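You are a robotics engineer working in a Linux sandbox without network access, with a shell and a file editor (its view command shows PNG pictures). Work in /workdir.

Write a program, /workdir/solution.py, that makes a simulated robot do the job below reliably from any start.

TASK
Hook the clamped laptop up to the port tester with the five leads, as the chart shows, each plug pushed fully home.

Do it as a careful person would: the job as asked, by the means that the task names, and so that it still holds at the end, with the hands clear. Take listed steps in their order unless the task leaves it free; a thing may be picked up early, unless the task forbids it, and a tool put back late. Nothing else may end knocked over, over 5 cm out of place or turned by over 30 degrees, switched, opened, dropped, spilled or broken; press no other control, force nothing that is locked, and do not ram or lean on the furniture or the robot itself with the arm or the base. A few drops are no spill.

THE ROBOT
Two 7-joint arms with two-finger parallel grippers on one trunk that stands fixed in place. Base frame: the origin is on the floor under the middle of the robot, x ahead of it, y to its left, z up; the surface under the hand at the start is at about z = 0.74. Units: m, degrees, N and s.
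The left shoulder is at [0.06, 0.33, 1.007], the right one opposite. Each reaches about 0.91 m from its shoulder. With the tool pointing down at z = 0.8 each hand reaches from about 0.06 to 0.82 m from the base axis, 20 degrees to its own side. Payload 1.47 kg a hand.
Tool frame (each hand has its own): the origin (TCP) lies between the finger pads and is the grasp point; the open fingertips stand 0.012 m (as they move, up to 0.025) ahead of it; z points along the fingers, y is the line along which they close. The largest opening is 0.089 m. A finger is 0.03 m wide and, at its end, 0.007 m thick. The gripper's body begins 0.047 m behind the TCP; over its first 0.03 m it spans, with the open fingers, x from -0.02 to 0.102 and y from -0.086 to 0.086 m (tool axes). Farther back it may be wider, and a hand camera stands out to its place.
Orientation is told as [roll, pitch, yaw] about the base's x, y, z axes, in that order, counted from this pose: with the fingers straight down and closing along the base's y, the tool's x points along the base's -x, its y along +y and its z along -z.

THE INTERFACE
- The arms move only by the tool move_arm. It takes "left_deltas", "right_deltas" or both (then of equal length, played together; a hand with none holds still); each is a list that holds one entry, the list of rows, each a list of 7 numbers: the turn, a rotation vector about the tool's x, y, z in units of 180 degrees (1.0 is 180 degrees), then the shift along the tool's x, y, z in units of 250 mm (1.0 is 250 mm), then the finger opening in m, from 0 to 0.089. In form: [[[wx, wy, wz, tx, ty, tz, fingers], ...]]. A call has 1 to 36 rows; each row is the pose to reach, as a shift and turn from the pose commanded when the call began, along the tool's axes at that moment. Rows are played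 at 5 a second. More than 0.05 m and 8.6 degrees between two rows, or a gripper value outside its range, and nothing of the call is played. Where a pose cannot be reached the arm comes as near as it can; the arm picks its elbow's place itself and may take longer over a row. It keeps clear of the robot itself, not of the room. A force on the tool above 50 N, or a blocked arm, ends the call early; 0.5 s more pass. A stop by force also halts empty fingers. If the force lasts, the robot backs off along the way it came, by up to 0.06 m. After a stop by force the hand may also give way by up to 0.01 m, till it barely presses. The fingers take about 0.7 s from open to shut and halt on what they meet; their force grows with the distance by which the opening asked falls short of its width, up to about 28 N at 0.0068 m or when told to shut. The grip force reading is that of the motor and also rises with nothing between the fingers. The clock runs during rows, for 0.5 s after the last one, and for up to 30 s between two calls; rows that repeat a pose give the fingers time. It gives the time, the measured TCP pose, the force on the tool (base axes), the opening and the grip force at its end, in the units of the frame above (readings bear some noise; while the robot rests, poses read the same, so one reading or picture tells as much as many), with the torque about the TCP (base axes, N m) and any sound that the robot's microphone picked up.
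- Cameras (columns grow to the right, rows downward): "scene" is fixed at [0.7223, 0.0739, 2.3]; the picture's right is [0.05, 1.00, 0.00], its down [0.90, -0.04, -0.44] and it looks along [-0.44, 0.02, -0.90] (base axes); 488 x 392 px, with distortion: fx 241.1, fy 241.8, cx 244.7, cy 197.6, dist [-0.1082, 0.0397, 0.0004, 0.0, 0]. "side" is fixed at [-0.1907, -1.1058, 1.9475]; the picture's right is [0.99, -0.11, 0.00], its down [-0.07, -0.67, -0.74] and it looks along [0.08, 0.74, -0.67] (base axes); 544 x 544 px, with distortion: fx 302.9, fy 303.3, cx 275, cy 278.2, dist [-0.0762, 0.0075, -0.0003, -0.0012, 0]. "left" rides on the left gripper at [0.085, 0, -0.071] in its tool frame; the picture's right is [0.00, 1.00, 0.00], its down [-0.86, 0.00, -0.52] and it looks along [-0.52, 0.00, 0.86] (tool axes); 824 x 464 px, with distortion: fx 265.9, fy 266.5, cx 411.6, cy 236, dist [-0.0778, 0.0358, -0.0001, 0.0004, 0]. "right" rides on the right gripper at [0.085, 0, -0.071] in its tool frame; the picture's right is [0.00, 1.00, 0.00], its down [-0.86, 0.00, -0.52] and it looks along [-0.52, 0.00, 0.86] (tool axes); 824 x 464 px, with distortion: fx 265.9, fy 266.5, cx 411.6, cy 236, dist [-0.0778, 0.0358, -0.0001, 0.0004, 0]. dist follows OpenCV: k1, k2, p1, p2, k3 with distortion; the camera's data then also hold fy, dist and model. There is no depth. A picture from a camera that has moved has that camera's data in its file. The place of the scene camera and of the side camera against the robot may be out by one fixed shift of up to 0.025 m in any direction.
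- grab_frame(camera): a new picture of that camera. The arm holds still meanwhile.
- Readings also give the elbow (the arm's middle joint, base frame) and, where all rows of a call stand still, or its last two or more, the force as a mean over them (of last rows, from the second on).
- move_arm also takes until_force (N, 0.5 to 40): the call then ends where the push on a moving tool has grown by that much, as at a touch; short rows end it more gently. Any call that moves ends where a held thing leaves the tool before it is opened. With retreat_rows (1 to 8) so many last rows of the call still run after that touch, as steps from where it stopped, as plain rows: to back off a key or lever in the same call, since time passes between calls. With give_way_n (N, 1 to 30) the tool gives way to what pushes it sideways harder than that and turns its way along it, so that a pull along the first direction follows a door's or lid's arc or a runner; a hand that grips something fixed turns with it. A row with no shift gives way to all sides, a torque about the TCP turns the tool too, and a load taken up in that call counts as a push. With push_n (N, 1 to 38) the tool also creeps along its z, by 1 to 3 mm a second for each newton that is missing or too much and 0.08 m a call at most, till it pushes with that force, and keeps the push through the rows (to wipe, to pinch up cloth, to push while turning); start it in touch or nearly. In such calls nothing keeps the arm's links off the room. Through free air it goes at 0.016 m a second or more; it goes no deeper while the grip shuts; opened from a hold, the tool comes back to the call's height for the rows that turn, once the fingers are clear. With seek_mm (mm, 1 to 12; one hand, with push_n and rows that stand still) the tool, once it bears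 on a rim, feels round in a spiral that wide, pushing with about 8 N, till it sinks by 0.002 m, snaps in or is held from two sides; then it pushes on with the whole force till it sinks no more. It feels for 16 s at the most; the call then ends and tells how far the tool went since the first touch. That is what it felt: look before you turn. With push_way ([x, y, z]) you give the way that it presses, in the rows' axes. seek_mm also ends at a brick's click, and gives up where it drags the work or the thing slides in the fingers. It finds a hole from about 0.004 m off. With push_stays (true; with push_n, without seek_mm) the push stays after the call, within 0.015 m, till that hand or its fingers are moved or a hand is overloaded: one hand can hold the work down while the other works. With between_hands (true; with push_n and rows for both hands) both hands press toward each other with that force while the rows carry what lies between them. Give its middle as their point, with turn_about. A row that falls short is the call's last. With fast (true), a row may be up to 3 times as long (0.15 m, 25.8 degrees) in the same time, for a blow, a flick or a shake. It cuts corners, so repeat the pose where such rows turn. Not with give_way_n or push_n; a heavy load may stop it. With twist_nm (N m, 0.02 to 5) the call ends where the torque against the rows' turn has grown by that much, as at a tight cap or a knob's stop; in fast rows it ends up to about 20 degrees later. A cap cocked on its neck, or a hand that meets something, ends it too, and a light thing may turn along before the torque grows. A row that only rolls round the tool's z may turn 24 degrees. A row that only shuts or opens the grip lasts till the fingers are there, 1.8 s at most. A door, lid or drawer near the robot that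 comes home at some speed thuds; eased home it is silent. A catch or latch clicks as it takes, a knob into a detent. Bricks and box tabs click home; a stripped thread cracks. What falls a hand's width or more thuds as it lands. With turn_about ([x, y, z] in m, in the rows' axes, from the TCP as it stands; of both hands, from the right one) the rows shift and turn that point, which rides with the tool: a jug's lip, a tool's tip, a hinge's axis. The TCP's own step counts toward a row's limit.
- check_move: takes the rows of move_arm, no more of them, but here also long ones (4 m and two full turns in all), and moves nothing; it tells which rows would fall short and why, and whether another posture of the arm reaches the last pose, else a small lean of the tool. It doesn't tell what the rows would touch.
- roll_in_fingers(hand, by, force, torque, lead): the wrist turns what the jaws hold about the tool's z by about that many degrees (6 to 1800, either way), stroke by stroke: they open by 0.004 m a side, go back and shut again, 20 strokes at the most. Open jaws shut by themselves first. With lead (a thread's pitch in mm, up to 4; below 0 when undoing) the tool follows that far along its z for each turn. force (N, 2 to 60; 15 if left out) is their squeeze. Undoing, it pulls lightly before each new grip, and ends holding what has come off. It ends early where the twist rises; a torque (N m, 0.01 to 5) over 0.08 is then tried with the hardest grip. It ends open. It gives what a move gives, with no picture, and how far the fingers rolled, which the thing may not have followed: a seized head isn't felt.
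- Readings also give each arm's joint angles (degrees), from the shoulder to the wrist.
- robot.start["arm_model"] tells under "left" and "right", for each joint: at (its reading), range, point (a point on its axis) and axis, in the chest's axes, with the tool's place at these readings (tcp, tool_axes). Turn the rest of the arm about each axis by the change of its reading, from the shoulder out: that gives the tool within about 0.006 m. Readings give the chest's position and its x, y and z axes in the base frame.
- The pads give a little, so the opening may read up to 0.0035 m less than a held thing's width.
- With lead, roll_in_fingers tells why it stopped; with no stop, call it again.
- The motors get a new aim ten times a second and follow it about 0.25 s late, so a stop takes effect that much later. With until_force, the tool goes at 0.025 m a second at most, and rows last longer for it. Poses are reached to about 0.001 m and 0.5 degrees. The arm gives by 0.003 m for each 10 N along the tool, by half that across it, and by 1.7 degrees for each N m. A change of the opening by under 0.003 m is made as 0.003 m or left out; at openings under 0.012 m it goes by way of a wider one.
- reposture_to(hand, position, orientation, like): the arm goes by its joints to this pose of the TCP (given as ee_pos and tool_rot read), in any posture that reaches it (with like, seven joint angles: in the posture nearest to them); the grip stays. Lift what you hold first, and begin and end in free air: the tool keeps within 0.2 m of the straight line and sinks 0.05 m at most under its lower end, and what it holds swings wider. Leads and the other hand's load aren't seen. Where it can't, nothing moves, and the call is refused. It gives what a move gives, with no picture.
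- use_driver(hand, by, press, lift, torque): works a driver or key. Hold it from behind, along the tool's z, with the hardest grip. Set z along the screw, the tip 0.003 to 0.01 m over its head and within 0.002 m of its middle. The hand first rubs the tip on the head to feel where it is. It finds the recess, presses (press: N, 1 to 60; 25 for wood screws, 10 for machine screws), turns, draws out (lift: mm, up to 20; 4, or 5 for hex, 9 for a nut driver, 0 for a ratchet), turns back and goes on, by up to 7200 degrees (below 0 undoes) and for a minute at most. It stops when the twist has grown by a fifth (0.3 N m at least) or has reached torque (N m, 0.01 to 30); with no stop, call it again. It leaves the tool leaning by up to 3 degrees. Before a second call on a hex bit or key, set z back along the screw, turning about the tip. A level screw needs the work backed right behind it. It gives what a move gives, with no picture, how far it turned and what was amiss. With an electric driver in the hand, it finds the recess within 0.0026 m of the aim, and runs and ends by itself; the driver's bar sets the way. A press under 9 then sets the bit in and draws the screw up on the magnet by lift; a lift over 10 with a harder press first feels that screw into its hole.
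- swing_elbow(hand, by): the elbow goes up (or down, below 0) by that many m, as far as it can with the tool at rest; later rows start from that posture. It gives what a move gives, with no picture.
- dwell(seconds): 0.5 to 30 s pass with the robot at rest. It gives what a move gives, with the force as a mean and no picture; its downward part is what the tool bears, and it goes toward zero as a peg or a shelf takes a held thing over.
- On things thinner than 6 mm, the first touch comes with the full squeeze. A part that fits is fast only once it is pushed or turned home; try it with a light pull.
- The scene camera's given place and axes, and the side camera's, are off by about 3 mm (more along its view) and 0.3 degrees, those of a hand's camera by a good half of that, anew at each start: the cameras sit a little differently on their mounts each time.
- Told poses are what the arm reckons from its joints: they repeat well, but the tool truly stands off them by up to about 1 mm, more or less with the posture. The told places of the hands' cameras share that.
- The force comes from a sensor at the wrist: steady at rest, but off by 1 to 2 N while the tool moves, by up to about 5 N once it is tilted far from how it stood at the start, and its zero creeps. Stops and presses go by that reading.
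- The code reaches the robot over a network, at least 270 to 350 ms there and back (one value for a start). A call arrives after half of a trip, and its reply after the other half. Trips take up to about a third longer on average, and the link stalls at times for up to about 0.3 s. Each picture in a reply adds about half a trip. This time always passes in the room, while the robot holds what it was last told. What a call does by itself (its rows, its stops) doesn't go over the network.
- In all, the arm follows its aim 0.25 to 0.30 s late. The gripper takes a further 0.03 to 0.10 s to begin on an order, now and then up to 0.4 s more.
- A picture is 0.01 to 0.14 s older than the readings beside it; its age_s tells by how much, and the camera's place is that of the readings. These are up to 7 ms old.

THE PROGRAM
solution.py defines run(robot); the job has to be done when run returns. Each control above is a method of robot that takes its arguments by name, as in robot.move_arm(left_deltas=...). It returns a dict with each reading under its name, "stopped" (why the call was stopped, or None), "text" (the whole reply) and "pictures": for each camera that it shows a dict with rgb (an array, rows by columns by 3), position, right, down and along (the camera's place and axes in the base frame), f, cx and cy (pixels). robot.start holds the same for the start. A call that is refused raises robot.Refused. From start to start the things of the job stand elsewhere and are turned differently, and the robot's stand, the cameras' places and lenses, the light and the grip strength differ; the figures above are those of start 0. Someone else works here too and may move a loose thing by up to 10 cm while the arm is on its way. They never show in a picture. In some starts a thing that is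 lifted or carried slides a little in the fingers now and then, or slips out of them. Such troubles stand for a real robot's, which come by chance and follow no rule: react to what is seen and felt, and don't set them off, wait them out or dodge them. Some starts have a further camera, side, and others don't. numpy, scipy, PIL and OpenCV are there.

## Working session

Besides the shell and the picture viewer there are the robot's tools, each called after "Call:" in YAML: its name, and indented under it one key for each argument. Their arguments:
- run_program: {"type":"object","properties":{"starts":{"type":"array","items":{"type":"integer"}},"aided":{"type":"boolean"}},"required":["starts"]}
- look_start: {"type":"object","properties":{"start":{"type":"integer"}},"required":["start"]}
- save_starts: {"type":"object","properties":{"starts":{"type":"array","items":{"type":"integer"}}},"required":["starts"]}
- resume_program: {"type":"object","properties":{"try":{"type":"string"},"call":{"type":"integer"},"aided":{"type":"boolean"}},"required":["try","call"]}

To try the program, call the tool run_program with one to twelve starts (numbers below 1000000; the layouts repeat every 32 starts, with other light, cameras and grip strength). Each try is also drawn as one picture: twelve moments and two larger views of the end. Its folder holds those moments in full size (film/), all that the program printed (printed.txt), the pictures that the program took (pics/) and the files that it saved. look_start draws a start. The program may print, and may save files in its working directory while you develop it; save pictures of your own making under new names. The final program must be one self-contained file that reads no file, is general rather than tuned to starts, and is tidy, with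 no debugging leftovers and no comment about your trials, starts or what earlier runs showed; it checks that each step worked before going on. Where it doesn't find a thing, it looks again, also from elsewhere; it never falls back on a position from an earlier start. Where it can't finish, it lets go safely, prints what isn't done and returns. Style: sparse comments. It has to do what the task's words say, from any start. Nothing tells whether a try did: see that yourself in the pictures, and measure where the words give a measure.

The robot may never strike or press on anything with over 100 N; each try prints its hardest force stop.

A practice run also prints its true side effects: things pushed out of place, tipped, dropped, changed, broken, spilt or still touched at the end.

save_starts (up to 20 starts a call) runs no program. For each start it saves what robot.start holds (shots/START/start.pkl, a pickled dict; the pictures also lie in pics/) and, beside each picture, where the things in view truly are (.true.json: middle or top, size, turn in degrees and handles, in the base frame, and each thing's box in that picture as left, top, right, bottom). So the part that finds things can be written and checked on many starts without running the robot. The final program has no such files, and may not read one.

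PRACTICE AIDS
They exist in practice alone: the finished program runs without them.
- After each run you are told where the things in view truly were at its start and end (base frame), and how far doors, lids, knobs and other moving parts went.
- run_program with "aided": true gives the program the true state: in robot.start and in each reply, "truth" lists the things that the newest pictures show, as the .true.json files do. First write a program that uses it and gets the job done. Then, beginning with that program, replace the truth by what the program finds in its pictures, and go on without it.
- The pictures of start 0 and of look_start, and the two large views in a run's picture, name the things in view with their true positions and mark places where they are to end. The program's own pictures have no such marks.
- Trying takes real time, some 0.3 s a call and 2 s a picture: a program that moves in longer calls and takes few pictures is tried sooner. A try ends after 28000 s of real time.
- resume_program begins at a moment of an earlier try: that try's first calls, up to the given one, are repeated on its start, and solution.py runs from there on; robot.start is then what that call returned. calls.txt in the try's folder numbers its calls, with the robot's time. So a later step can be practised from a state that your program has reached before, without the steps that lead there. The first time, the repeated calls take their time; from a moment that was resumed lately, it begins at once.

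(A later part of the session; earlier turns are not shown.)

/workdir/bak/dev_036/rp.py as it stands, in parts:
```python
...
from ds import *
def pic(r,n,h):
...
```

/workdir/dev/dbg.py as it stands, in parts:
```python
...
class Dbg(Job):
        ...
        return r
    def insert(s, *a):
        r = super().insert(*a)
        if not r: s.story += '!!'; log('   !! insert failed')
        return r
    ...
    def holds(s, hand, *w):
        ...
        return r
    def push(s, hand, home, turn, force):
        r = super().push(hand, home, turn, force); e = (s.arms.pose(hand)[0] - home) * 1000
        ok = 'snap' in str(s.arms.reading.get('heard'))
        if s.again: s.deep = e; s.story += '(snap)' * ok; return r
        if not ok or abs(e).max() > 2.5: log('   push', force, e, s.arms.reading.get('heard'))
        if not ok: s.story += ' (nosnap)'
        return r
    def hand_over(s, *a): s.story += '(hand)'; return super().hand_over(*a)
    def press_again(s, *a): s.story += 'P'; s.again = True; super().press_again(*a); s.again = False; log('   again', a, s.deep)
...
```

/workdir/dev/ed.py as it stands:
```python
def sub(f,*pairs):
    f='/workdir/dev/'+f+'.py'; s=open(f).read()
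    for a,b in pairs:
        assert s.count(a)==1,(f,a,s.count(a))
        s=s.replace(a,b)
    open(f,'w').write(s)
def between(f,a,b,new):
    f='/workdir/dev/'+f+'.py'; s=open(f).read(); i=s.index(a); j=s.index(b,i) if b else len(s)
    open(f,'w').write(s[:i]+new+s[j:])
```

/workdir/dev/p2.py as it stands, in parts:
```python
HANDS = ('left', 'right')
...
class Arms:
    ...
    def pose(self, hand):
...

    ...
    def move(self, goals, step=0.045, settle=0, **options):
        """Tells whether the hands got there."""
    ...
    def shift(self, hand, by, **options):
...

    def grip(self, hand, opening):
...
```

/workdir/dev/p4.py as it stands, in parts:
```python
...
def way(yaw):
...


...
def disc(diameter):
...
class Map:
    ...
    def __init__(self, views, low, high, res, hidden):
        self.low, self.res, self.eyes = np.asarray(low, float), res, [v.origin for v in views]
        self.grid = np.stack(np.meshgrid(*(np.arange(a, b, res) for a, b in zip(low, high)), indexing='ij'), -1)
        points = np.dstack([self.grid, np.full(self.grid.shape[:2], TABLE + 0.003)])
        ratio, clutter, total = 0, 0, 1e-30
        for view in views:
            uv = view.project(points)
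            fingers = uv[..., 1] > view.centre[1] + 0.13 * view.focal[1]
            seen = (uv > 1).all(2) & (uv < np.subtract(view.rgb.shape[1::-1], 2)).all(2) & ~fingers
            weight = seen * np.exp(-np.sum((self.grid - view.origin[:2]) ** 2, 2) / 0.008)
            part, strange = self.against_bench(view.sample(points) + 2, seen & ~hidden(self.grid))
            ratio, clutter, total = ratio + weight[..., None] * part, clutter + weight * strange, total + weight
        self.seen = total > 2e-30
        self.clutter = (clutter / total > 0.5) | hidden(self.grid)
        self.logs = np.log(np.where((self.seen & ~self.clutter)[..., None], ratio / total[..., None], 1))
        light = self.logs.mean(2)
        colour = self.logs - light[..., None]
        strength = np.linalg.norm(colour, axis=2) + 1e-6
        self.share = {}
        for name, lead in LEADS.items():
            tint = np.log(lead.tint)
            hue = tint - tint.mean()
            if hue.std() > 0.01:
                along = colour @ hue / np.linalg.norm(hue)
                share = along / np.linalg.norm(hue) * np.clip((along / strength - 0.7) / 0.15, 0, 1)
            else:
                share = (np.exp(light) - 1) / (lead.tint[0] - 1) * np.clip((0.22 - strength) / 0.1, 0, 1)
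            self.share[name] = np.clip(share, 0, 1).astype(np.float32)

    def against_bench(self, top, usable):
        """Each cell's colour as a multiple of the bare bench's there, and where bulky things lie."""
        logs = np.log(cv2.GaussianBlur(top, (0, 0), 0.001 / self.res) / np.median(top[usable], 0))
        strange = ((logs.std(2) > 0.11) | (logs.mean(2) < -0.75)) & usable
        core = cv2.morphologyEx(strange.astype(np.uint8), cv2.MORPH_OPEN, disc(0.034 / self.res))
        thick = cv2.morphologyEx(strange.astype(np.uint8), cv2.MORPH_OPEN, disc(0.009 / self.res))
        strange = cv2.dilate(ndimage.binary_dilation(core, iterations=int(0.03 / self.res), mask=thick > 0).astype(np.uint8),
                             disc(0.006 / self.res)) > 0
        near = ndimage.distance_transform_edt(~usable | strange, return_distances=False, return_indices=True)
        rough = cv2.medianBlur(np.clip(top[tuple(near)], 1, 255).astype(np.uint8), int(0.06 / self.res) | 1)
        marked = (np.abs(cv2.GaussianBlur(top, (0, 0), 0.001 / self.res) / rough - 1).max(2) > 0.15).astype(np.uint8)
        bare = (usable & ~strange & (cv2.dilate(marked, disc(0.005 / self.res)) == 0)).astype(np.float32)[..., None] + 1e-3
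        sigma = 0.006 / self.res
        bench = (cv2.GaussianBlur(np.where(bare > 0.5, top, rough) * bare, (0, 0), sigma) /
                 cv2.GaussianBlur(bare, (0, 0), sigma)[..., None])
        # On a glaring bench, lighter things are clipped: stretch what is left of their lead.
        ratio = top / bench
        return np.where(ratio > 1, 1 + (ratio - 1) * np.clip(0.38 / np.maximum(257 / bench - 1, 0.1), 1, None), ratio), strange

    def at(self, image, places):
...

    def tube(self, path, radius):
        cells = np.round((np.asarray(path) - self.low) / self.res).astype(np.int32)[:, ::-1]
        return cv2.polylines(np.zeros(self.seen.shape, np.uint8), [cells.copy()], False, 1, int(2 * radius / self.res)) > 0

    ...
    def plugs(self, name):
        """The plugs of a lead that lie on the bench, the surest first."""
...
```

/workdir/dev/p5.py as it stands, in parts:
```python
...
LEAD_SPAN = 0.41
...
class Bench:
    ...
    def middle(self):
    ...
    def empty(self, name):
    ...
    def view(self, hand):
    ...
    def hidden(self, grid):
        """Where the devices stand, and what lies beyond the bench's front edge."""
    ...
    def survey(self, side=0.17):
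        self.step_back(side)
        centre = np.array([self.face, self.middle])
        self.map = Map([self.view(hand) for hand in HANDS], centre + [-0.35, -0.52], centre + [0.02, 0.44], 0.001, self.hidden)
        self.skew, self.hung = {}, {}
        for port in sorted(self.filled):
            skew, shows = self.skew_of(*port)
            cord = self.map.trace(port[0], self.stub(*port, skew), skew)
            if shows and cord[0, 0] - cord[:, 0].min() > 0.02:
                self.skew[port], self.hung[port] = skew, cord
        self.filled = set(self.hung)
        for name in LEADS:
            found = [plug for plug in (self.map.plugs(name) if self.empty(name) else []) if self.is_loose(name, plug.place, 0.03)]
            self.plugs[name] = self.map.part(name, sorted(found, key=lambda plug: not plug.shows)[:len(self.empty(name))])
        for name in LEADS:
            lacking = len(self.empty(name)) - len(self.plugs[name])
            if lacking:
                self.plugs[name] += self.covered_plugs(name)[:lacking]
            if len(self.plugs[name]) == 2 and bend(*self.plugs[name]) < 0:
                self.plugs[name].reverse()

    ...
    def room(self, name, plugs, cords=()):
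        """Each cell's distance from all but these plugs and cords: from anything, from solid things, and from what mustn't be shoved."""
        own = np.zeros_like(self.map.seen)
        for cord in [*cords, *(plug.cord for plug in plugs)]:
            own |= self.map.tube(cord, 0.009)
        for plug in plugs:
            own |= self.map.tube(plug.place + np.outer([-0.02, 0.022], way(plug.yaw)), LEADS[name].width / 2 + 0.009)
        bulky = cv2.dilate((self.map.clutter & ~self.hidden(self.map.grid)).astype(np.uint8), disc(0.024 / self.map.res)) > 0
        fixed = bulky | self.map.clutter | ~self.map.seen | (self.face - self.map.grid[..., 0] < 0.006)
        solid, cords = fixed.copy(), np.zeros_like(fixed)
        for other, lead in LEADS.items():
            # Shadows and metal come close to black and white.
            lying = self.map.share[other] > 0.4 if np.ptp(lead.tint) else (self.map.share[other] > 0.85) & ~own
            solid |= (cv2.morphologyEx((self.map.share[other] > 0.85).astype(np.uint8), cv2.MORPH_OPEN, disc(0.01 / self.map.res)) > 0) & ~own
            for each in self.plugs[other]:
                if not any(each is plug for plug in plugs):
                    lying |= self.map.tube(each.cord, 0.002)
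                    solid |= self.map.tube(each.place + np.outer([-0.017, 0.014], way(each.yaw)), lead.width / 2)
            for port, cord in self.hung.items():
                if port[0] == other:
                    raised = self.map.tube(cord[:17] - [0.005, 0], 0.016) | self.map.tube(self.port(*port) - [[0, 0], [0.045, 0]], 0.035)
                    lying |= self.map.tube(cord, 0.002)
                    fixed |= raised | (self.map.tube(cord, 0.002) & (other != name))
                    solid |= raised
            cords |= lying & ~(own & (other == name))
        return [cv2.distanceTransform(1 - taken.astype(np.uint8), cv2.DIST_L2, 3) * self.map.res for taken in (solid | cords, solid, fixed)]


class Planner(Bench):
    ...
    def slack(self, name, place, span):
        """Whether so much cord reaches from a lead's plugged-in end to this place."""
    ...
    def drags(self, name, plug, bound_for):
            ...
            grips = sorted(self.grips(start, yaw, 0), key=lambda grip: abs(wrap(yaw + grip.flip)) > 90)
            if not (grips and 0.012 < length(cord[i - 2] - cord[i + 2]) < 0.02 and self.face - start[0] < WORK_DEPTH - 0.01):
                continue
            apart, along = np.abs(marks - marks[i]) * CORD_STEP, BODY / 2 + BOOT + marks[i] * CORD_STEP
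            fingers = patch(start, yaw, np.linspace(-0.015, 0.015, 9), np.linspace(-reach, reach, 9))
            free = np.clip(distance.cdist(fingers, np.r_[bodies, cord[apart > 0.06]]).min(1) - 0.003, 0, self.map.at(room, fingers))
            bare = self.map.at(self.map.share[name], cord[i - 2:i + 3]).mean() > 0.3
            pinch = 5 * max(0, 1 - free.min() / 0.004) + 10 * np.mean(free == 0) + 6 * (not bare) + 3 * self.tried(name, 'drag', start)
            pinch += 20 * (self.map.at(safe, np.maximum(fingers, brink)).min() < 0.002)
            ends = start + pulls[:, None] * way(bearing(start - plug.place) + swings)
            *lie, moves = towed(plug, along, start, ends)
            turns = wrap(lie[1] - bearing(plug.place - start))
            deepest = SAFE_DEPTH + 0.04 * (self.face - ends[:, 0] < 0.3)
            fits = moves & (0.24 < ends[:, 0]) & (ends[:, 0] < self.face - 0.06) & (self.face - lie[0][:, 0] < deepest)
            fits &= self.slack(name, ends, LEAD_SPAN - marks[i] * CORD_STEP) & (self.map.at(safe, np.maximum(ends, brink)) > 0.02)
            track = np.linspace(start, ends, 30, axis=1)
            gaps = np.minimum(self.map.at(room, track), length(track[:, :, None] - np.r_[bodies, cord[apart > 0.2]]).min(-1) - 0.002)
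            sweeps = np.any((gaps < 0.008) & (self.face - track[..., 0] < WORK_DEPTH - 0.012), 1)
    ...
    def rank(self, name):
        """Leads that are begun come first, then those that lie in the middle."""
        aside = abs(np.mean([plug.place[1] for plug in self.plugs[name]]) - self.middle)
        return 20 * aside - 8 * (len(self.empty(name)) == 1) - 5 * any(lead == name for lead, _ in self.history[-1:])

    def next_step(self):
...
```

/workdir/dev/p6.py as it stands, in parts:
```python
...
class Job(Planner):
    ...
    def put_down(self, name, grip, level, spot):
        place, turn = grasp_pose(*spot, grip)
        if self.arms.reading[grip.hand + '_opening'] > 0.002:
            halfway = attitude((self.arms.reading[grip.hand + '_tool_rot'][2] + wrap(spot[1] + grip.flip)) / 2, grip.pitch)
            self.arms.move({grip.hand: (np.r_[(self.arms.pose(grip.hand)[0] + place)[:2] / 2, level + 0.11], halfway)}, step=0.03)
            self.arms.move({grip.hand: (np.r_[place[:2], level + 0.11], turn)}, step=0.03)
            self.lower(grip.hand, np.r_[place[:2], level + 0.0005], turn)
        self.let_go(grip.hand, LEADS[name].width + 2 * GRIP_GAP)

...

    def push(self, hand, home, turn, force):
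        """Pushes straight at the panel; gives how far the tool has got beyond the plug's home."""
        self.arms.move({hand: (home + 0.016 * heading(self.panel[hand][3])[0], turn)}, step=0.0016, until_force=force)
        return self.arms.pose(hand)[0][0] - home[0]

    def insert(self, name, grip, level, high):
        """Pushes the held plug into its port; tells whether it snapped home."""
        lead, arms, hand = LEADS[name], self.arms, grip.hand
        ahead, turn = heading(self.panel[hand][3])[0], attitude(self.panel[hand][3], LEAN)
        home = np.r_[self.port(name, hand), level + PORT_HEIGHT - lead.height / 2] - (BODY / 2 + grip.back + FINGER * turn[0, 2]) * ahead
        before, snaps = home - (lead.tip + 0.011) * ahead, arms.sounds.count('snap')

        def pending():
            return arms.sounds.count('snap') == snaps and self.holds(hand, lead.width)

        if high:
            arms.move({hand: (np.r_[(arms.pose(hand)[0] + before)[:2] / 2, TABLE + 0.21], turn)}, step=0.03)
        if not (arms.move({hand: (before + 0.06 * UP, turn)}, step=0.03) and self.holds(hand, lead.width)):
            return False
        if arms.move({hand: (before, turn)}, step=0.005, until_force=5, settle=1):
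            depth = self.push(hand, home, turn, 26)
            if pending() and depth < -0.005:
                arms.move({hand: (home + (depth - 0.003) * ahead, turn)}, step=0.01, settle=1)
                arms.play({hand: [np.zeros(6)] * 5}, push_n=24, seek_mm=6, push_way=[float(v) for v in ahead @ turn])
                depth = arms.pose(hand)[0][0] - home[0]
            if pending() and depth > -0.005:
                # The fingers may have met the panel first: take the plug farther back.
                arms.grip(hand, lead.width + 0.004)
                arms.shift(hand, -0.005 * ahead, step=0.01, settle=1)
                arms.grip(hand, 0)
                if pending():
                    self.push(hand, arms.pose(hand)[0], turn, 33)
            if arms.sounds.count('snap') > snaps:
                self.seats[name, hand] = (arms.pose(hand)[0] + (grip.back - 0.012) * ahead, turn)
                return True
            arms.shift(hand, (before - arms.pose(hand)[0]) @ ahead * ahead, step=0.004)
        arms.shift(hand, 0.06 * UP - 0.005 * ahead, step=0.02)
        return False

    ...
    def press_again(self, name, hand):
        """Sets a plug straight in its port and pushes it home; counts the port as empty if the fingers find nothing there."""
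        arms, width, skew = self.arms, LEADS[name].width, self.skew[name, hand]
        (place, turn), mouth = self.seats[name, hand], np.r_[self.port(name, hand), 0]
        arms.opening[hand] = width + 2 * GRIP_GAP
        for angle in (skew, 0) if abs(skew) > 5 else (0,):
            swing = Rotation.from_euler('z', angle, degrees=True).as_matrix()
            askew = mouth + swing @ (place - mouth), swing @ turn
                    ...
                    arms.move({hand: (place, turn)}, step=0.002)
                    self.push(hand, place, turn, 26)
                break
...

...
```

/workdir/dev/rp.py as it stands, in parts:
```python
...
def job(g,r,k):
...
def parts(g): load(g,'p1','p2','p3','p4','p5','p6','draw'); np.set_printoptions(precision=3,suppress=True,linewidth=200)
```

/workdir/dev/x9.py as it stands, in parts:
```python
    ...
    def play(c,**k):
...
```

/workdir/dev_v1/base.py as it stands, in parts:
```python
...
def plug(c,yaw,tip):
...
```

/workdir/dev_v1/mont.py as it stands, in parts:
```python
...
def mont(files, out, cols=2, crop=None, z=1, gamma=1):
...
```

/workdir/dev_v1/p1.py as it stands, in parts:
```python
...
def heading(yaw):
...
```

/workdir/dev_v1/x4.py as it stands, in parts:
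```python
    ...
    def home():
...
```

```bash
cd /workdir && python - <<'E'
import sys; sys.path.insert(0,'dev')
from ed import *
between('p6','    def push(self','    def insert(','''    def push(self, hand, home, force, beyond=0.016):
        """Pushes straight at the panel; gives how far the tool has got beyond the plug's home."""
        ahead = heading(self.panel[hand][3])[0]
        self.arms.shift(hand, ((home - self.arms.pose(hand)[0]) @ ahead + beyond) * ahead, step=0.0016, until_force=force)
        return (self.arms.pose(hand)[0] - home) @ ahead

''')
between('p6','            depth = self.push(hand, home, turn, 26)','            if arms.sounds.count(\'snap\') > snaps:','''            if self.push(hand, home, 10, 0.005 - lead.tip) < rim:
                arms.shift(hand, -0.003 * ahead, step=0.01, settle=1)
                arms.play({hand: [np.zeros(6)] * 5}, push_n=20, seek_mm=6, push_way=[float(v) for v in ahead @ turn])
            for force in (30, 38):
                if under_way():
                    self.push(hand, home, force)
            if under_way():
                # The fingers may have met the panel first: take the plug farther back.
                arms.grip(hand, lead.width + 0.004)
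                arms.shift(hand, -0.005 * ahead, step=0.01, settle=1)
                arms.grip(hand, 0)
                if self.holds(hand, lead.width):
                    self.push(hand, arms.pose(hand)[0], 35)
''')
sub('p6',('''        before, snaps = home - (lead.tip + 0.011) * ahead, arms.sounds.count('snap')

        def pending():
            return arms.sounds.count('snap') == snaps and self.holds(hand, lead.width)
''','''        before, rim, snaps = home - (lead.tip + 0.011) * ahead, 0.003 - lead.tip, arms.sounds.count('snap')

        def under_way():
            return arms.sounds.count('snap') == snaps and self.holds(hand, lead.width) and (arms.pose(hand)[0] - home) @ ahead > rim
'''),("self.push(hand, place, turn, 26)","self.push(hand, place, 30)"))
between('dbg','    def push(s','    def hand_over','''    def push(s, hand, home, force, *a):
        r = super().push(hand, home, force, *a); e = (s.arms.pose(hand)[0] - home) * 1000
        ok = 'snap' in str(s.arms.reading.get('heard'))
        if s.again: s.deep = e; s.story += '(snap)' * ok; return r
        log('   push', force, e, s.arms.reading.get('heard'), s.arms.reading[hand + '_force'], bool(s.arms.reading['stopped']))
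        if a: s.story += '(rim)' * bool(r < a[0] - 0.002)
        elif not ok: s.story += '(no%d)' % force
        return r
''')
E
cat > dev/t27.py <<'E'
import sys; sys.path.insert(0,'dev')
from rp import *
parts(globals())
ims=[]
for a in sys.argv[1:]:
    r,k=a.split(':'); j=job(globals(),r,int(k))
    for h in HANDS: ims.append(j.view(h).rgb[...,::-1].astype(np.uint8).copy())
mont.mont(ims,'v/a.png',2,z=0.8)
E
python dev/t10.py -v 038_start103:10,12,14 | cut -c1-600; python dev/t27.py 038_start135:21 038_start103:12
```

```text
tart103 10  plug_in power c0.2 (0.14 0.16 9) left  1.5 1.1
   rank 1.7 ['plug_in power c0.2 (0.14 0.16 9) left ', "relay power c4.8 (0.14 0.16 9) ('left', 0, -15)  >(0.23 0.07 35)", 'drag power c10.1 left (0.18 0.15 9)>(0.23 0.14 9)', 'plug_in power c0.2 (0.18 0.01 -4) right ', "relay power c1.5 (0.18 0.01 -4) ('left', 0, -15)  >(0.23 0.00 -35)", 'drag power c10.1 left (0.22 0.02 -13)>(0.27 0.02 -13)']
   rank 6.4 ['drag network c1.5 right (0.11 -0.33 25)>(0.23 -0.34 8)', 'drag network c1.8 right (0.19 -0.35 16)>(0.31 -0.37 16)']
   rank 3.8 ['drag sound c7.0 right (0.23 -0.21 20)>(0.30 -0.30 37)']
tart103 12  drag network c1.5 right (0.11 -0.33 24)>(0.23 -0.34 8) 1.2 1.5
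   rank 6.4 ['drag network c1.5 right (0.11 -0.33 24)>(0.23 -0.34 8)', 'drag network c1.8 right (0.19 -0.35 15)>(0.31 -0.37 15)']
   rank 3.8 ['drag sound c6.9 right (0.23 -0.21 17)>(0.30 -0.30 34)']
tart103 14  relay network c1.8 (0.15 -0.30 27) ('right', 0, -15)  >(0.20 -0.03 35) 1.2 1.4
   rank 1.6 ['plug_in network c3.5 (0.15 -0.30 27) left ', "relay network c1.8 (0.15 -0.30 27) ('right', 0, -15)  >(0.20 -0.03 35)", 'drag network c10.1 right (0.19 -0.32 23)>(0.22 -0.34 23)', 'plug_in network c5.3 (0.10 -0.36 29) right ', "relay network c4.5 (0.10 -0.36 29) ('right', 0, -15)  >(0.23 0.00 -35)", 'drag network c10.1 right (0.14 -0.38 22)>(0.17 -0.39 22)']
   rank 3.8 ['drag sound c6.8 right (0.23 -0.21 19)>(0.30 -0.30 36)']
```

View /workdir/v/a.png

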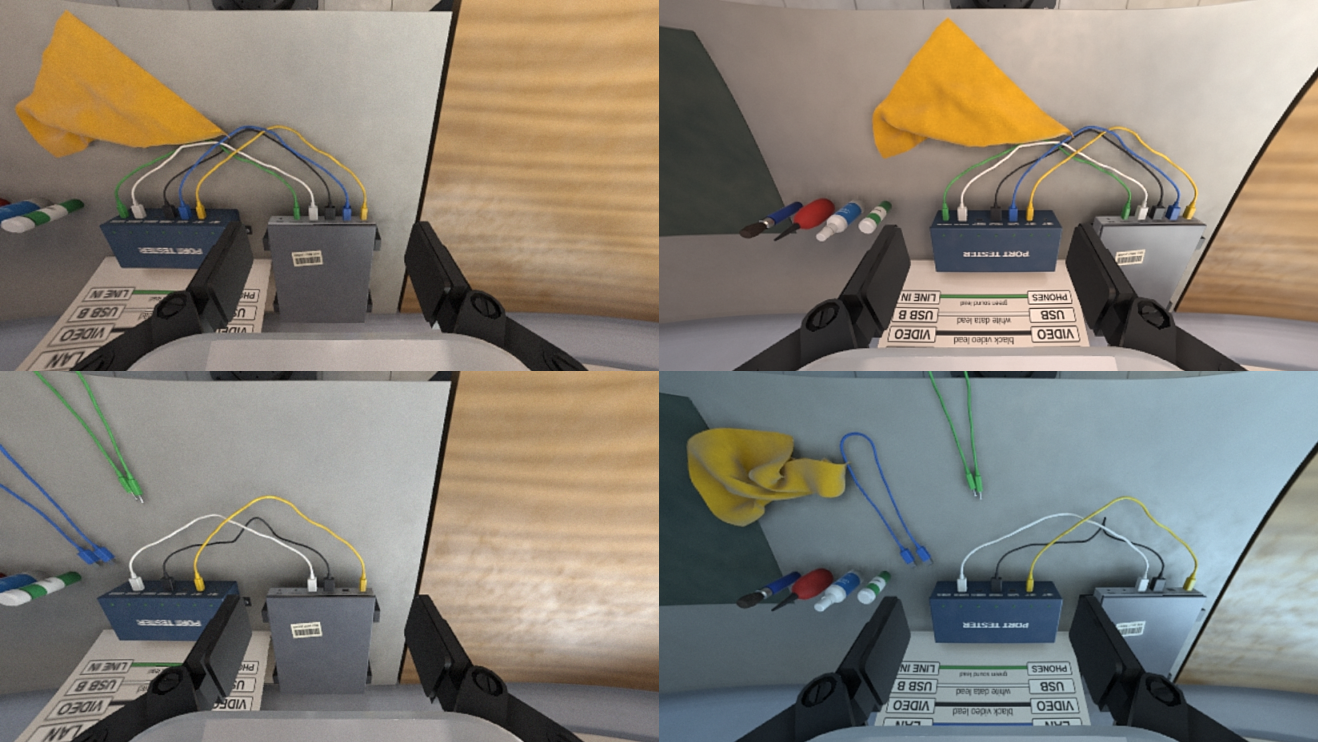

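```bash
cd /workdir && python - <<'E'
import sys; sys.path.insert(0,'dev')
from ed import *
sub('p4',('''        logs = np.log(cv2.GaussianBlur(top, (0, 0), 0.001 / self.res) / np.median(top[usable], 0))
        strange = ((logs.std(2) > 0.11) | (logs.mean(2) < -0.75)) & usable
''','''        smooth = cv2.GaussianBlur(top, (0, 0), 0.001 / self.res)
        light = np.log(smooth).mean(2)
        colour = np.log(smooth) - light[..., None]
        strange = (((colour - np.median(colour[usable], 0)).std(2) > 0.11) | (light < np.median(light[usable]) - 0.75)) & usable
'''),("np.abs(cv2.GaussianBlur(top, (0, 0), 0.001 / self.res) / rough - 1)","np.abs(smooth / rough - 1)"),
('''        self.clutter = (clutter / total > 0.5) | hidden(self.grid)
''','''        self.bulk = (clutter / total > 0.5) & ~hidden(self.grid)
        self.clutter = self.bulk | hidden(self.grid)
'''),
('''    def tube(self''','''    def meets_bulk(self, path):
        return bool(np.any(self.bulk & self.tube(path, 0.003)))

    def tube(self'''))
sub('p5',("cv2.dilate((self.map.clutter & ~self.hidden(self.map.grid)).astype(np.uint8), disc(0.024 / self.map.res))","cv2.dilate(self.map.bulk.astype(np.uint8), disc(0.024 / self.map.res))"),
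('''            if shows and cord[0, 0] - cord[:, 0].min() > 0.02:
''','''            if shows and cord[0, 0] - cord[:, 0].min() > 0.02 or self.map.meets_bulk(cord[:6]):
'''),
('''            pinch += 20 * (self.map.at(safe, np.maximum(fingers, brink)).min() < 0.002)
''','''            if self.map.at(safe, np.maximum(fingers, brink)).min() < 0.002:
                if not bare:
                    continue
                pinch += 20
'''),
('''        """Leads that are begun come first, then those that lie in the middle."""
        aside = abs(np.mean([plug.place[1] for plug in self.plugs[name]]) - self.middle)
        return 20 * aside - 8 * (len(self.empty(name)) == 1) - 5 * any(lead == name for lead, _ in self.history[-1:])
''','''        """Leads that are begun come first, then those in the middle, and last one that may tow the cloth over the others."""
        aside = abs(np.mean([plug.place[1] for plug in self.plugs[name]]) - self.middle)
        caught = any(self.map.meets_bulk(plug.cord[8:]) for plug in self.plugs[name] if len(plug.cord) > 8)
        return 20 * aside + (-8 if len(self.empty(name)) == 1 else 40 * caught) - 5 * any(lead == name for lead, _ in self.history[-1:])
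'''))
sub('p6',('''            self.arms.move({grip.hand: (np.r_[place[:2], level + 0.11], turn)}, step=0.03)
''','''            # Coming from behind leaves the cord trailing, not folded under the plug.
            behind = place[:2] - 0.08 * way(spot[1])
            self.arms.move({grip.hand: (np.r_[behind if self.slack(name, behind, LEAD_SPAN - 0.05) else place[:2], level + 0.08], turn)}, step=0.03)
'''))
E
grep -n "def put_down" -A12 dev/p6.py; python dev/t10.py 038_start135:21,0 038_start103:1,12,17 038_start107:14 | cut -c1-200; cp v/a.png v/b.png; python dev/t25.py 038_start103:1:0.22:-0.02 038_start103:0:0.22:-0.02 
```

```text
79:    def put_down(self, name, grip, level, spot):
80-        place, turn = grasp_pose(*spot, grip)
81-        if self.arms.reading[grip.hand + '_opening'] > 0.002:
82-            halfway = attitude((self.arms.reading[grip.hand + '_tool_rot'][2] + wrap(spot[1] + grip.flip)) / 2, grip.pitch)
83-            self.arms.move({grip.hand: (np.r_[(self.arms.pose(grip.hand)[0] + place)[:2] / 2, level + 0.11], halfway)}, step=0.03)
84-            # Coming from behind leaves the cord trailing, not folded under the plug.
85-            behind = place[:2] - 0.08 * way(spot[1])
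86-            self.arms.move({grip.hand: (np.r_[behind if self.slack(name, behind, LEAD_SPAN - 0.05) else place[:2], level + 0.08], turn)}, step=0.03)
87-            self.lower(grip.hand, np.r_[place[:2], level + 0.0005], turn)
88-        self.let_go(grip.hand, LEADS[name].width + 2 * GRIP_GAP)
89-
90-    def relay(self, name, plug, grip, spot):
91-        level = self.pick(name, plug, grip)
tart135 21  None 0.5 0.0
tart135 0  LIFT video c-0.0 right 0.0 (0.07 0.04 19) via (0.20 -0.05 0) tail (0.27 0.02 0) 1.4 1.5
tart103 1  drag sound c1.9 left (0.32 -0.06 44)>(0.39 -0.04 44) 1.4 4.2
tart103 12  drag sound c6.9 right (0.23 -0.21 17)>(0.30 -0.30 34) 1.2 0.1
tart103 17  None 0.9 0.0
tart107 14  drag network c2.7 right (0.18 -0.39 -141)>(0.31 -0.37 -151) 0.7 0.2
```

View /workdir/v/b.png

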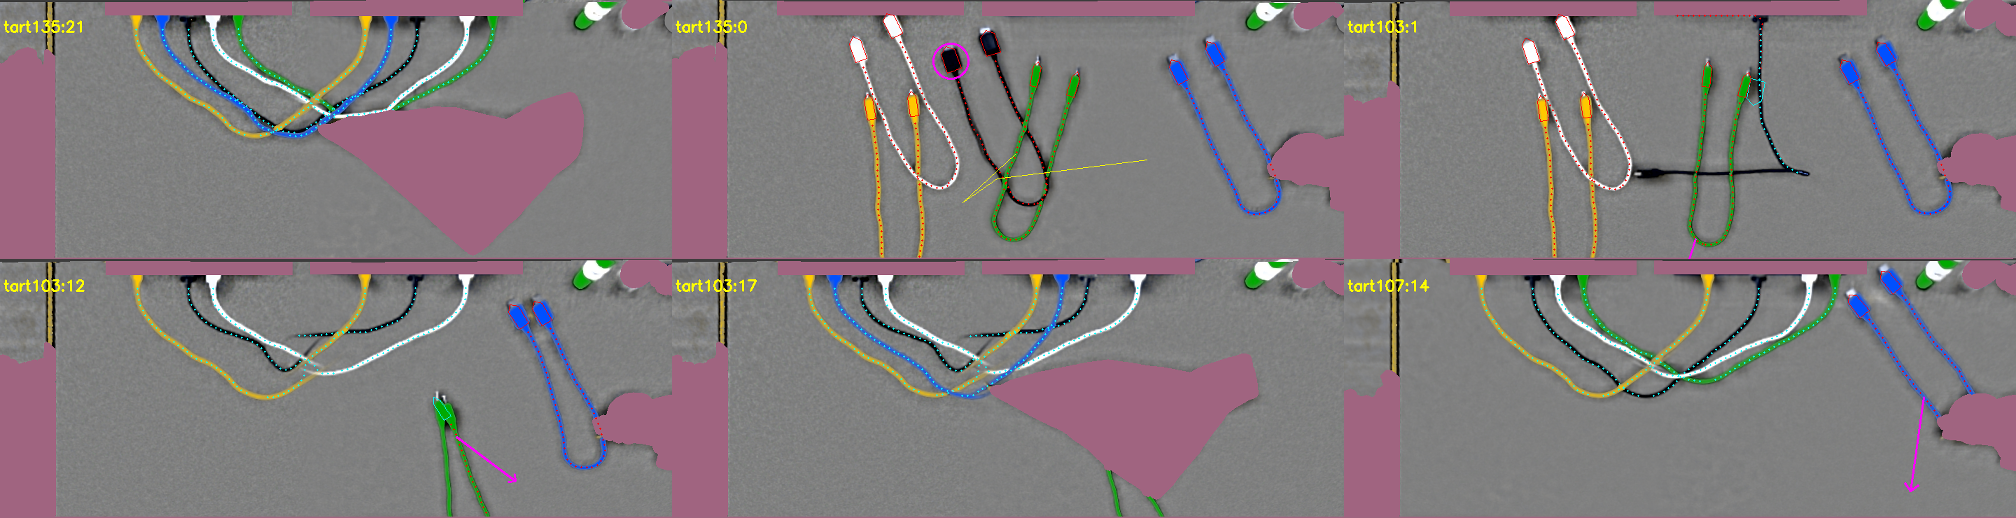

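View /workdir/v/a.png

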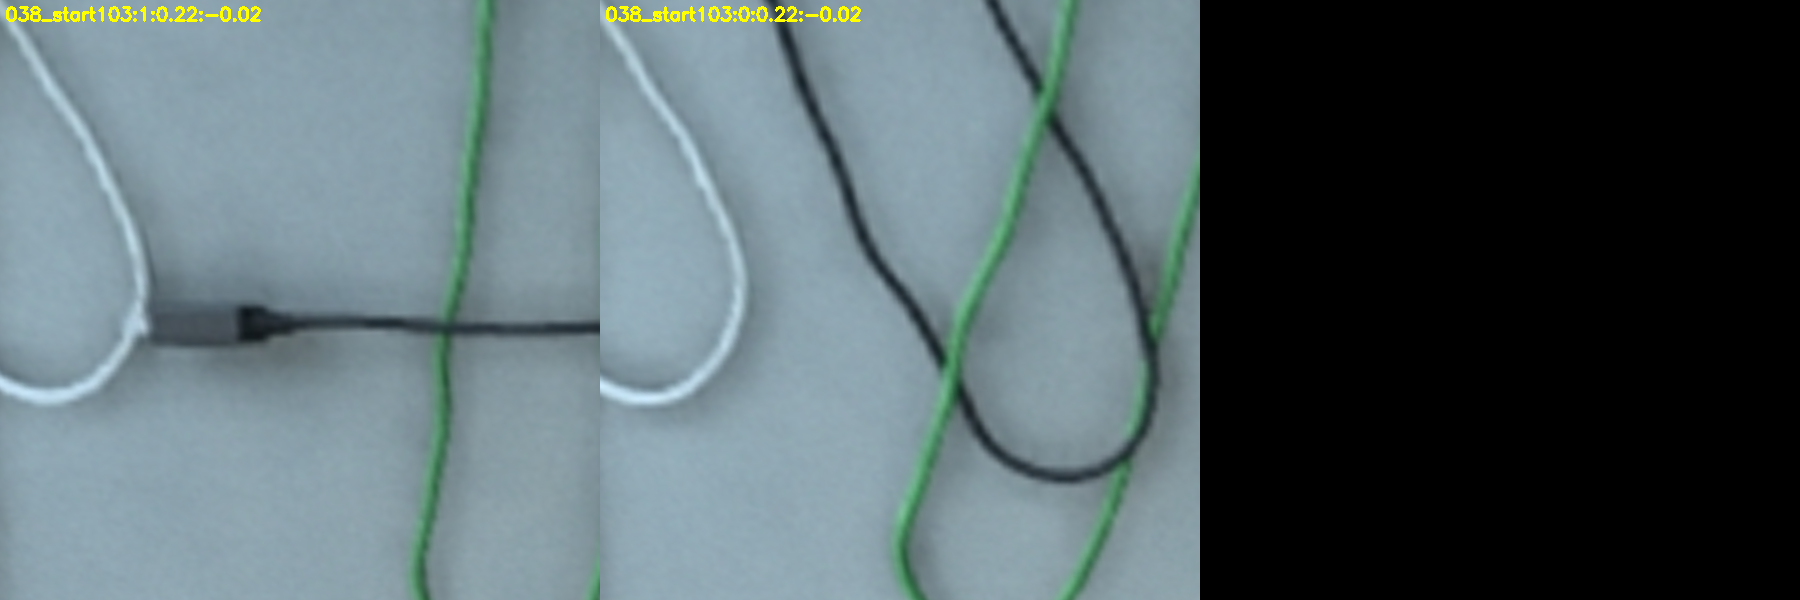

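```bash
cd /workdir; wc -l dev/p?.py; cat dev/build.sh; cat dev/p1.py dev/p2.py dev/p3.py
```

```text
  135 dev/p1.py
   66 dev/p2.py
   32 dev/p3.py
  242 dev/p4.py
  416 dev/p5.py
  239 dev/p6.py
 1130 total
cd /workdir; cat dev/p1.py dev/p2.py dev/p3.py dev/p4.py dev/p5.py dev/p6.py dev/draw.py dev/dbg.py > solution.py
from collections import namedtuple

import cv2
import numpy as np
from scipy import ndimage, optimize
from scipy.spatial import distance
from scipy.spatial.transform import Rotation

TABLE = 0.74
PORT_HEIGHT = 0.042
PORT_PITCH = 0.033
UP = np.array([0.0, 0.0, 1.0])

# Front panels in mm: label, label width, label height, port width, port height (0: round).
PANELS = {
    'laptop': dict(half=103.5, low=-10.5, high=16.5, label_at=11.5, ink=-1, ports=[
        ('DC IN', 22, 5.7, 6.5, 0), ('LAN', 17, 5.7, 13, 9), ('VIDEO', 25, 5.7, 15.2, 5.7),
        ('USB', 16.8, 5.7, 13.2, 5.7), ('PHONES', 26, 4.2, 4.5, 0), ('MIC', 14.5, 5.7, 4.5, 0)]),
    'tester': dict(half=122, low=-14, high=27, label_at=15.8, ink=1, ports=[
        ('12 V', 17.3, 6, 6.5, 0), ('19 V', 17, 6, 6.5, 0), ('LAN', 17.2, 6, 13, 9), ('VIDEO', 25.3, 6, 15.2, 5.7),
        ('USB A', 25.3, 6, 13.2, 5.7), ('USB B', 25.5, 6, 13.2, 5.7), ('LINE IN', 26, 5.4, 4.5, 0)]),
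}


def heading(yaw):
    a = np.radians(yaw)
    return np.array([np.cos(a), np.sin(a), 0.0]), np.array([-np.sin(a), np.cos(a), 0.0])


class View:
    """A picture with its camera model."""

    def __init__(self, pic, shift=(0, 0, 0)):
        self.rgb = np.asarray(pic['rgb'], np.float32)
        u, _, vt = np.linalg.svd(np.array([pic['right'], pic['down'], pic['along']], float))
        self.axes = u @ vt
        self.origin = np.array(pic['position'], float) + np.asarray(shift) @ self.axes
        self.focal = np.array([pic['f'], pic.get('fy', pic['f'])])
        self.centre = np.array([pic['cx'], pic['cy']])
        self.dist = np.array(pic.get('dist', [0] * 5), float)

    def project(self, points):
        q = (np.asarray(points, float) - self.origin) @ self.axes.T
        x, y = (q[..., i] / np.maximum(q[..., 2], 1e-4) for i in (0, 1))
        k1, k2, p1, p2, k3 = self.dist
        r = np.minimum(x * x + y * y, 5.0)
        s = 1 + r * (k1 + r * (k2 + r * k3))
        xy = [x * s + 2 * p1 * x * y + p2 * (r + 2 * x * x), y * s + p1 * (r + 2 * y * y) + 2 * p2 * x * y]
        return np.stack(xy, -1) * self.focal + self.centre

    def sample(self, points, image=None):
        uv = np.clip(self.project(points), -9999, 9999).astype(np.float32)
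        image = self.rgb if image is None else image
        return cv2.remap(image, uv[..., 0], uv[..., 1], cv2.INTER_LINEAR, borderMode=cv2.BORDER_REPLICATE)


def panel_layers(name, res):
    """Drawings of a panel's labels, port rims and port holes, and their pixels' places (m)."""
    panel, k = PANELS[name], 10
    half = panel['half'] - 4
    size = (int((panel['high'] - panel['low']) * k), int(2 * half * k))
    layers = np.zeros((3,) + size, np.uint8)
    for i, (text, tw, th, pw, ph) in enumerate(panel['ports']):
        cx = int((half + (i - (len(panel['ports']) - 1) / 2) * PORT_PITCH * 1000) * k)
        cy = int(panel['high'] * k)
        word = np.zeros((200, 900), np.uint8)
        cv2.putText(word, text, (20, 140), cv2.FONT_HERSHEY_SIMPLEX, 4, 255, 16)
        x, y, w, h = cv2.boundingRect(word)
        word = cv2.resize(word[y:y + h, x:x + w], (int(tw * k), int(th * k)), interpolation=cv2.INTER_AREA)
        y, x = cy - int((panel['label_at'] + th / 2) * k), cx - word.shape[1] // 2
        layers[0, y:y + word.shape[0], x:x + word.shape[1]] = word
        for layer, grow in ((1, 0.7), (2, 0)):
            a, b = int((pw / 2 + grow) * k), int((ph / 2 + grow) * k)
            if ph:
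                layers[layer, cy - b:cy + b, cx - a:cx + a] = 255
            else:
                cv2.circle(layers[layer], (cx, cy), a, 255, -1)
    layers[1] -= layers[2]
    h, w = (round(s / k / 1000 / res) for s in size)
    across = (half - (np.arange(w) + 0.5) * size[1] / k / w) / 1000
    up = (panel['high'] - (np.arange(h) + 0.5) * size[0] / k / h) / 1000
    return [cv2.resize(l.astype(np.float32) / 255, (w, h), interpolation=cv2.INTER_AREA) for l in layers], across, up


def panel_grid(pose, across, up):
    return pose[:3] + across[None, :, None] * heading(pose[3])[1] + up[:, None, None] * UP


def band(image, fine, coarse):
    return cv2.GaussianBlur(image, (0, 0), fine) - cv2.GaussianBlur(image, (0, 0), coarse)


def search_panel(view, name):
    """Match score and rough pose [x, y, z, yaw] of the middle of a panel's row of ports."""
    res = 0.0015
    (words, rims, holes), across, up = panel_layers(name, res)
    drawing = PANELS[name]['ink'] * words + 0.2 * rims - (0.1 if PANELS[name]['ink'] > 0 else 1) * holes
    pattern = band(cv2.GaussianBlur(drawing, (0, 0), 0.8), 1, 5)
    grey = np.sqrt(view.rgb.mean(2))
    wide = np.arange(0.6, -0.6, across[1] - across[0])
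    best = (-1, None)
    for yaw in (0, -5, 5, -10, 10):
        for x in np.arange(0.5, 0.92, 0.003):
            pose = np.array([x, 0, TABLE + PORT_HEIGHT, yaw])
            strip = band(view.sample(panel_grid(pose, wide, up), grey), 1, 5)
            scores = cv2.matchTemplate(strip, pattern, cv2.TM_CCOEFF_NORMED)[0]
            i = int(scores.argmax())
            if scores[i] > best[0]:
                pose[:3] += (wide[i] - across[0]) * heading(yaw)[1]
                best = (float(scores[i]), pose)
    return best


def fit_panel(view, name, pose):
    """Refines a panel's pose from a near view; gives the explained share of the picture and the pose."""
    layers, across, up = panel_layers(name, 0.0005)
    grey = view.rgb.mean(2)
    slot = np.round(across / PORT_PITCH + (len(PANELS[name]['ports']) - 1) / 2)
    scale = np.array([0.001, 0.001, 0.001, 0.3])
    for fine in (6, 3, 1.5):
        basis = [band(cv2.GaussianBlur(l * (slot == i), (0, 0), 1), fine, 4 * fine)[::2, ::2].ravel()
                 for l in layers for i in range(len(PANELS[name]['ports']))]
        q = np.linalg.qr(np.array(basis).T)[0]

        def rest(step):
            seen = band(view.sample(panel_grid(pose + step * scale, across, up), grey), fine, 4 * fine)
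            seen = seen[::2, ::2].ravel().astype(float)
            seen /= np.linalg.norm(seen) + 1e-9
            return seen - q @ (q.T @ seen)

        for _ in range(6):
            slope = np.stack([(rest(e) - rest(-e)) / 0.6 for e in 0.3 * np.eye(4)], 1)
            step = -np.linalg.lstsq(slope, rest(np.zeros(4)), rcond=None)[0]
            pose = pose + np.clip(step, -3, 3) * scale
    return 1 - float(np.sum(rest(np.zeros(4)) ** 2)), pose


HANDS = ('left', 'right')
SIDE = {'left': 1, 'right': -1}
WIDE = 0.089
FINGER = 0.0258
CAMERA = np.array([0.085, 0.0, -0.071])


def attitude(yaw=0.0, pitch=0.0, roll=0.0):
    return Rotation.from_euler('xyz', [roll, pitch, yaw], degrees=True).as_matrix() @ np.diag([-1.0, 1.0, -1.0])


class Arms:
    """Straight moves of one or both hands, told in the base frame."""

    def __init__(self, robot):
        self.robot = robot
        self.reading = robot.start
        self.opening = dict.fromkeys(HANDS, WIDE)
        self.sounds = ''

    def listen(self, reply):
        self.sounds += str(reply.get('heard') or '')
        return reply

    def picture(self, hand):
        return self.listen(self.robot.grab_frame(camera=hand))['pictures'][hand]

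    def pose(self, hand):
        return np.array(self.reading[hand + '_ee_pos'], float), attitude(*self.reading[hand + '_tool_rot'][::-1])

    def change(self, hand, place, turn=None):
        here, facing = self.pose(hand)
        spin = np.zeros(3) if turn is None else Rotation.from_matrix(facing.T @ turn).as_rotvec(degrees=True)
        return np.r_[spin / 180, (place - here) @ facing / 0.25]

    def play(self, changes, **options):
        rows = {hand + '_deltas': [[[*map(float, change), self.opening[hand]] for change in path]] for hand, path in changes.items()}
        self.reading = self.listen(self.robot.move_arm(**rows, **options))

    def move(self, goals, step=0.045, settle=0, **options):
        """Tells whether the hands got there."""
        for _ in range(4):
            changes = {hand: self.change(hand, *goal) for hand, goal in goals.items()}
            count = int(max(max(np.linalg.norm(c[:3]) * 180 / 8, np.linalg.norm(c[3:]) * 0.25 / step) for c in changes.values())) + 1
            parts = np.minimum(np.arange(1, count + settle + 1) / count, 1)[:36]
            self.play({hand: np.outer(parts, change) for hand, change in changes.items()}, **options)
            if parts[-1] == 1 or self.reading['stopped']:
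                break
        rest = [self.change(hand, *goal) for hand, goal in goals.items()]
        return all(np.linalg.norm(c[:3]) * 180 < 3 and np.linalg.norm(c[3:]) * 0.25 < 0.004 for c in rest)

    def reposture(self, hand, place, angles, like):
        try:
            self.reading = self.robot.reposture_to(hand=hand, position=[*map(float, place)], orientation=angles, like=like)
        except self.robot.Refused:
            pass

    def shift(self, hand, by, **options):
        return self.move({hand: (self.pose(hand)[0] + by,)}, **options)

    def grip(self, hand, opening):
        self.opening[hand] = opening
        self.shift(hand, 0)
        return self.reading[hand + '_opening']


def finger_edges():
    """Points on the outline of the open fingers, and the way out of it at each (tool frame)."""
    points, ways = [], []
    for side in (1, -1):
        for a, b, way in (((-15, 44.5, -16), (-15, 44.5, 7), (-2, 0, 0)), ((-10, 44.5, 11.8), (10, 44.5, 11.8), (0, 0, 2)),
                          ((15, 51.7, -4), (15, 51.7, 8), (0, 1, 0)), ((15, 47, 11.2), (15, 50.5, 11.2), (0, 0, 1))):
            points += list(np.linspace(a, b, 16) * [1, side, 1])
            ways += [np.multiply(way, [1, side, 1])] * 16
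    return np.array(points) / 1000, np.array(ways) / 1000


def mounting_shift(pic):
    """How far a hand camera truly sits from its told place (camera axes), by the open fingers in its picture."""
    view = View(pic)
    tilt = np.array([[0, 1, 0], [-0.856, 0, -0.517], [-0.517, 0, 0.856]])
    points, ways = finger_edges()
    points, ways = view.origin + (points - CAMERA) @ tilt.T @ view.axes, ways @ tilt.T @ view.axes
    grey = np.clip(view.rgb.mean(2), 0, np.median(view.rgb))

    def contrast(shifts, reach):
        places = points - (shifts @ view.axes)[:, None]
        return (view.sample(places + reach * ways, grey) - view.sample(places - reach * ways, grey)).mean(1)

    shift = np.zeros(3)
    cube = np.mgrid[-5:6, -5:6, -5:6].reshape(3, -1).T
    for step, reach in ((0.0012, 0.9), (0.0003, 0.5), (0.0001, 0.4)):
        tries = shift + step * cube
        scores = contrast(tries, reach)
        shift = tries[scores.argmax()]
    return float(scores.max() / np.median(view.rgb)), shift
```

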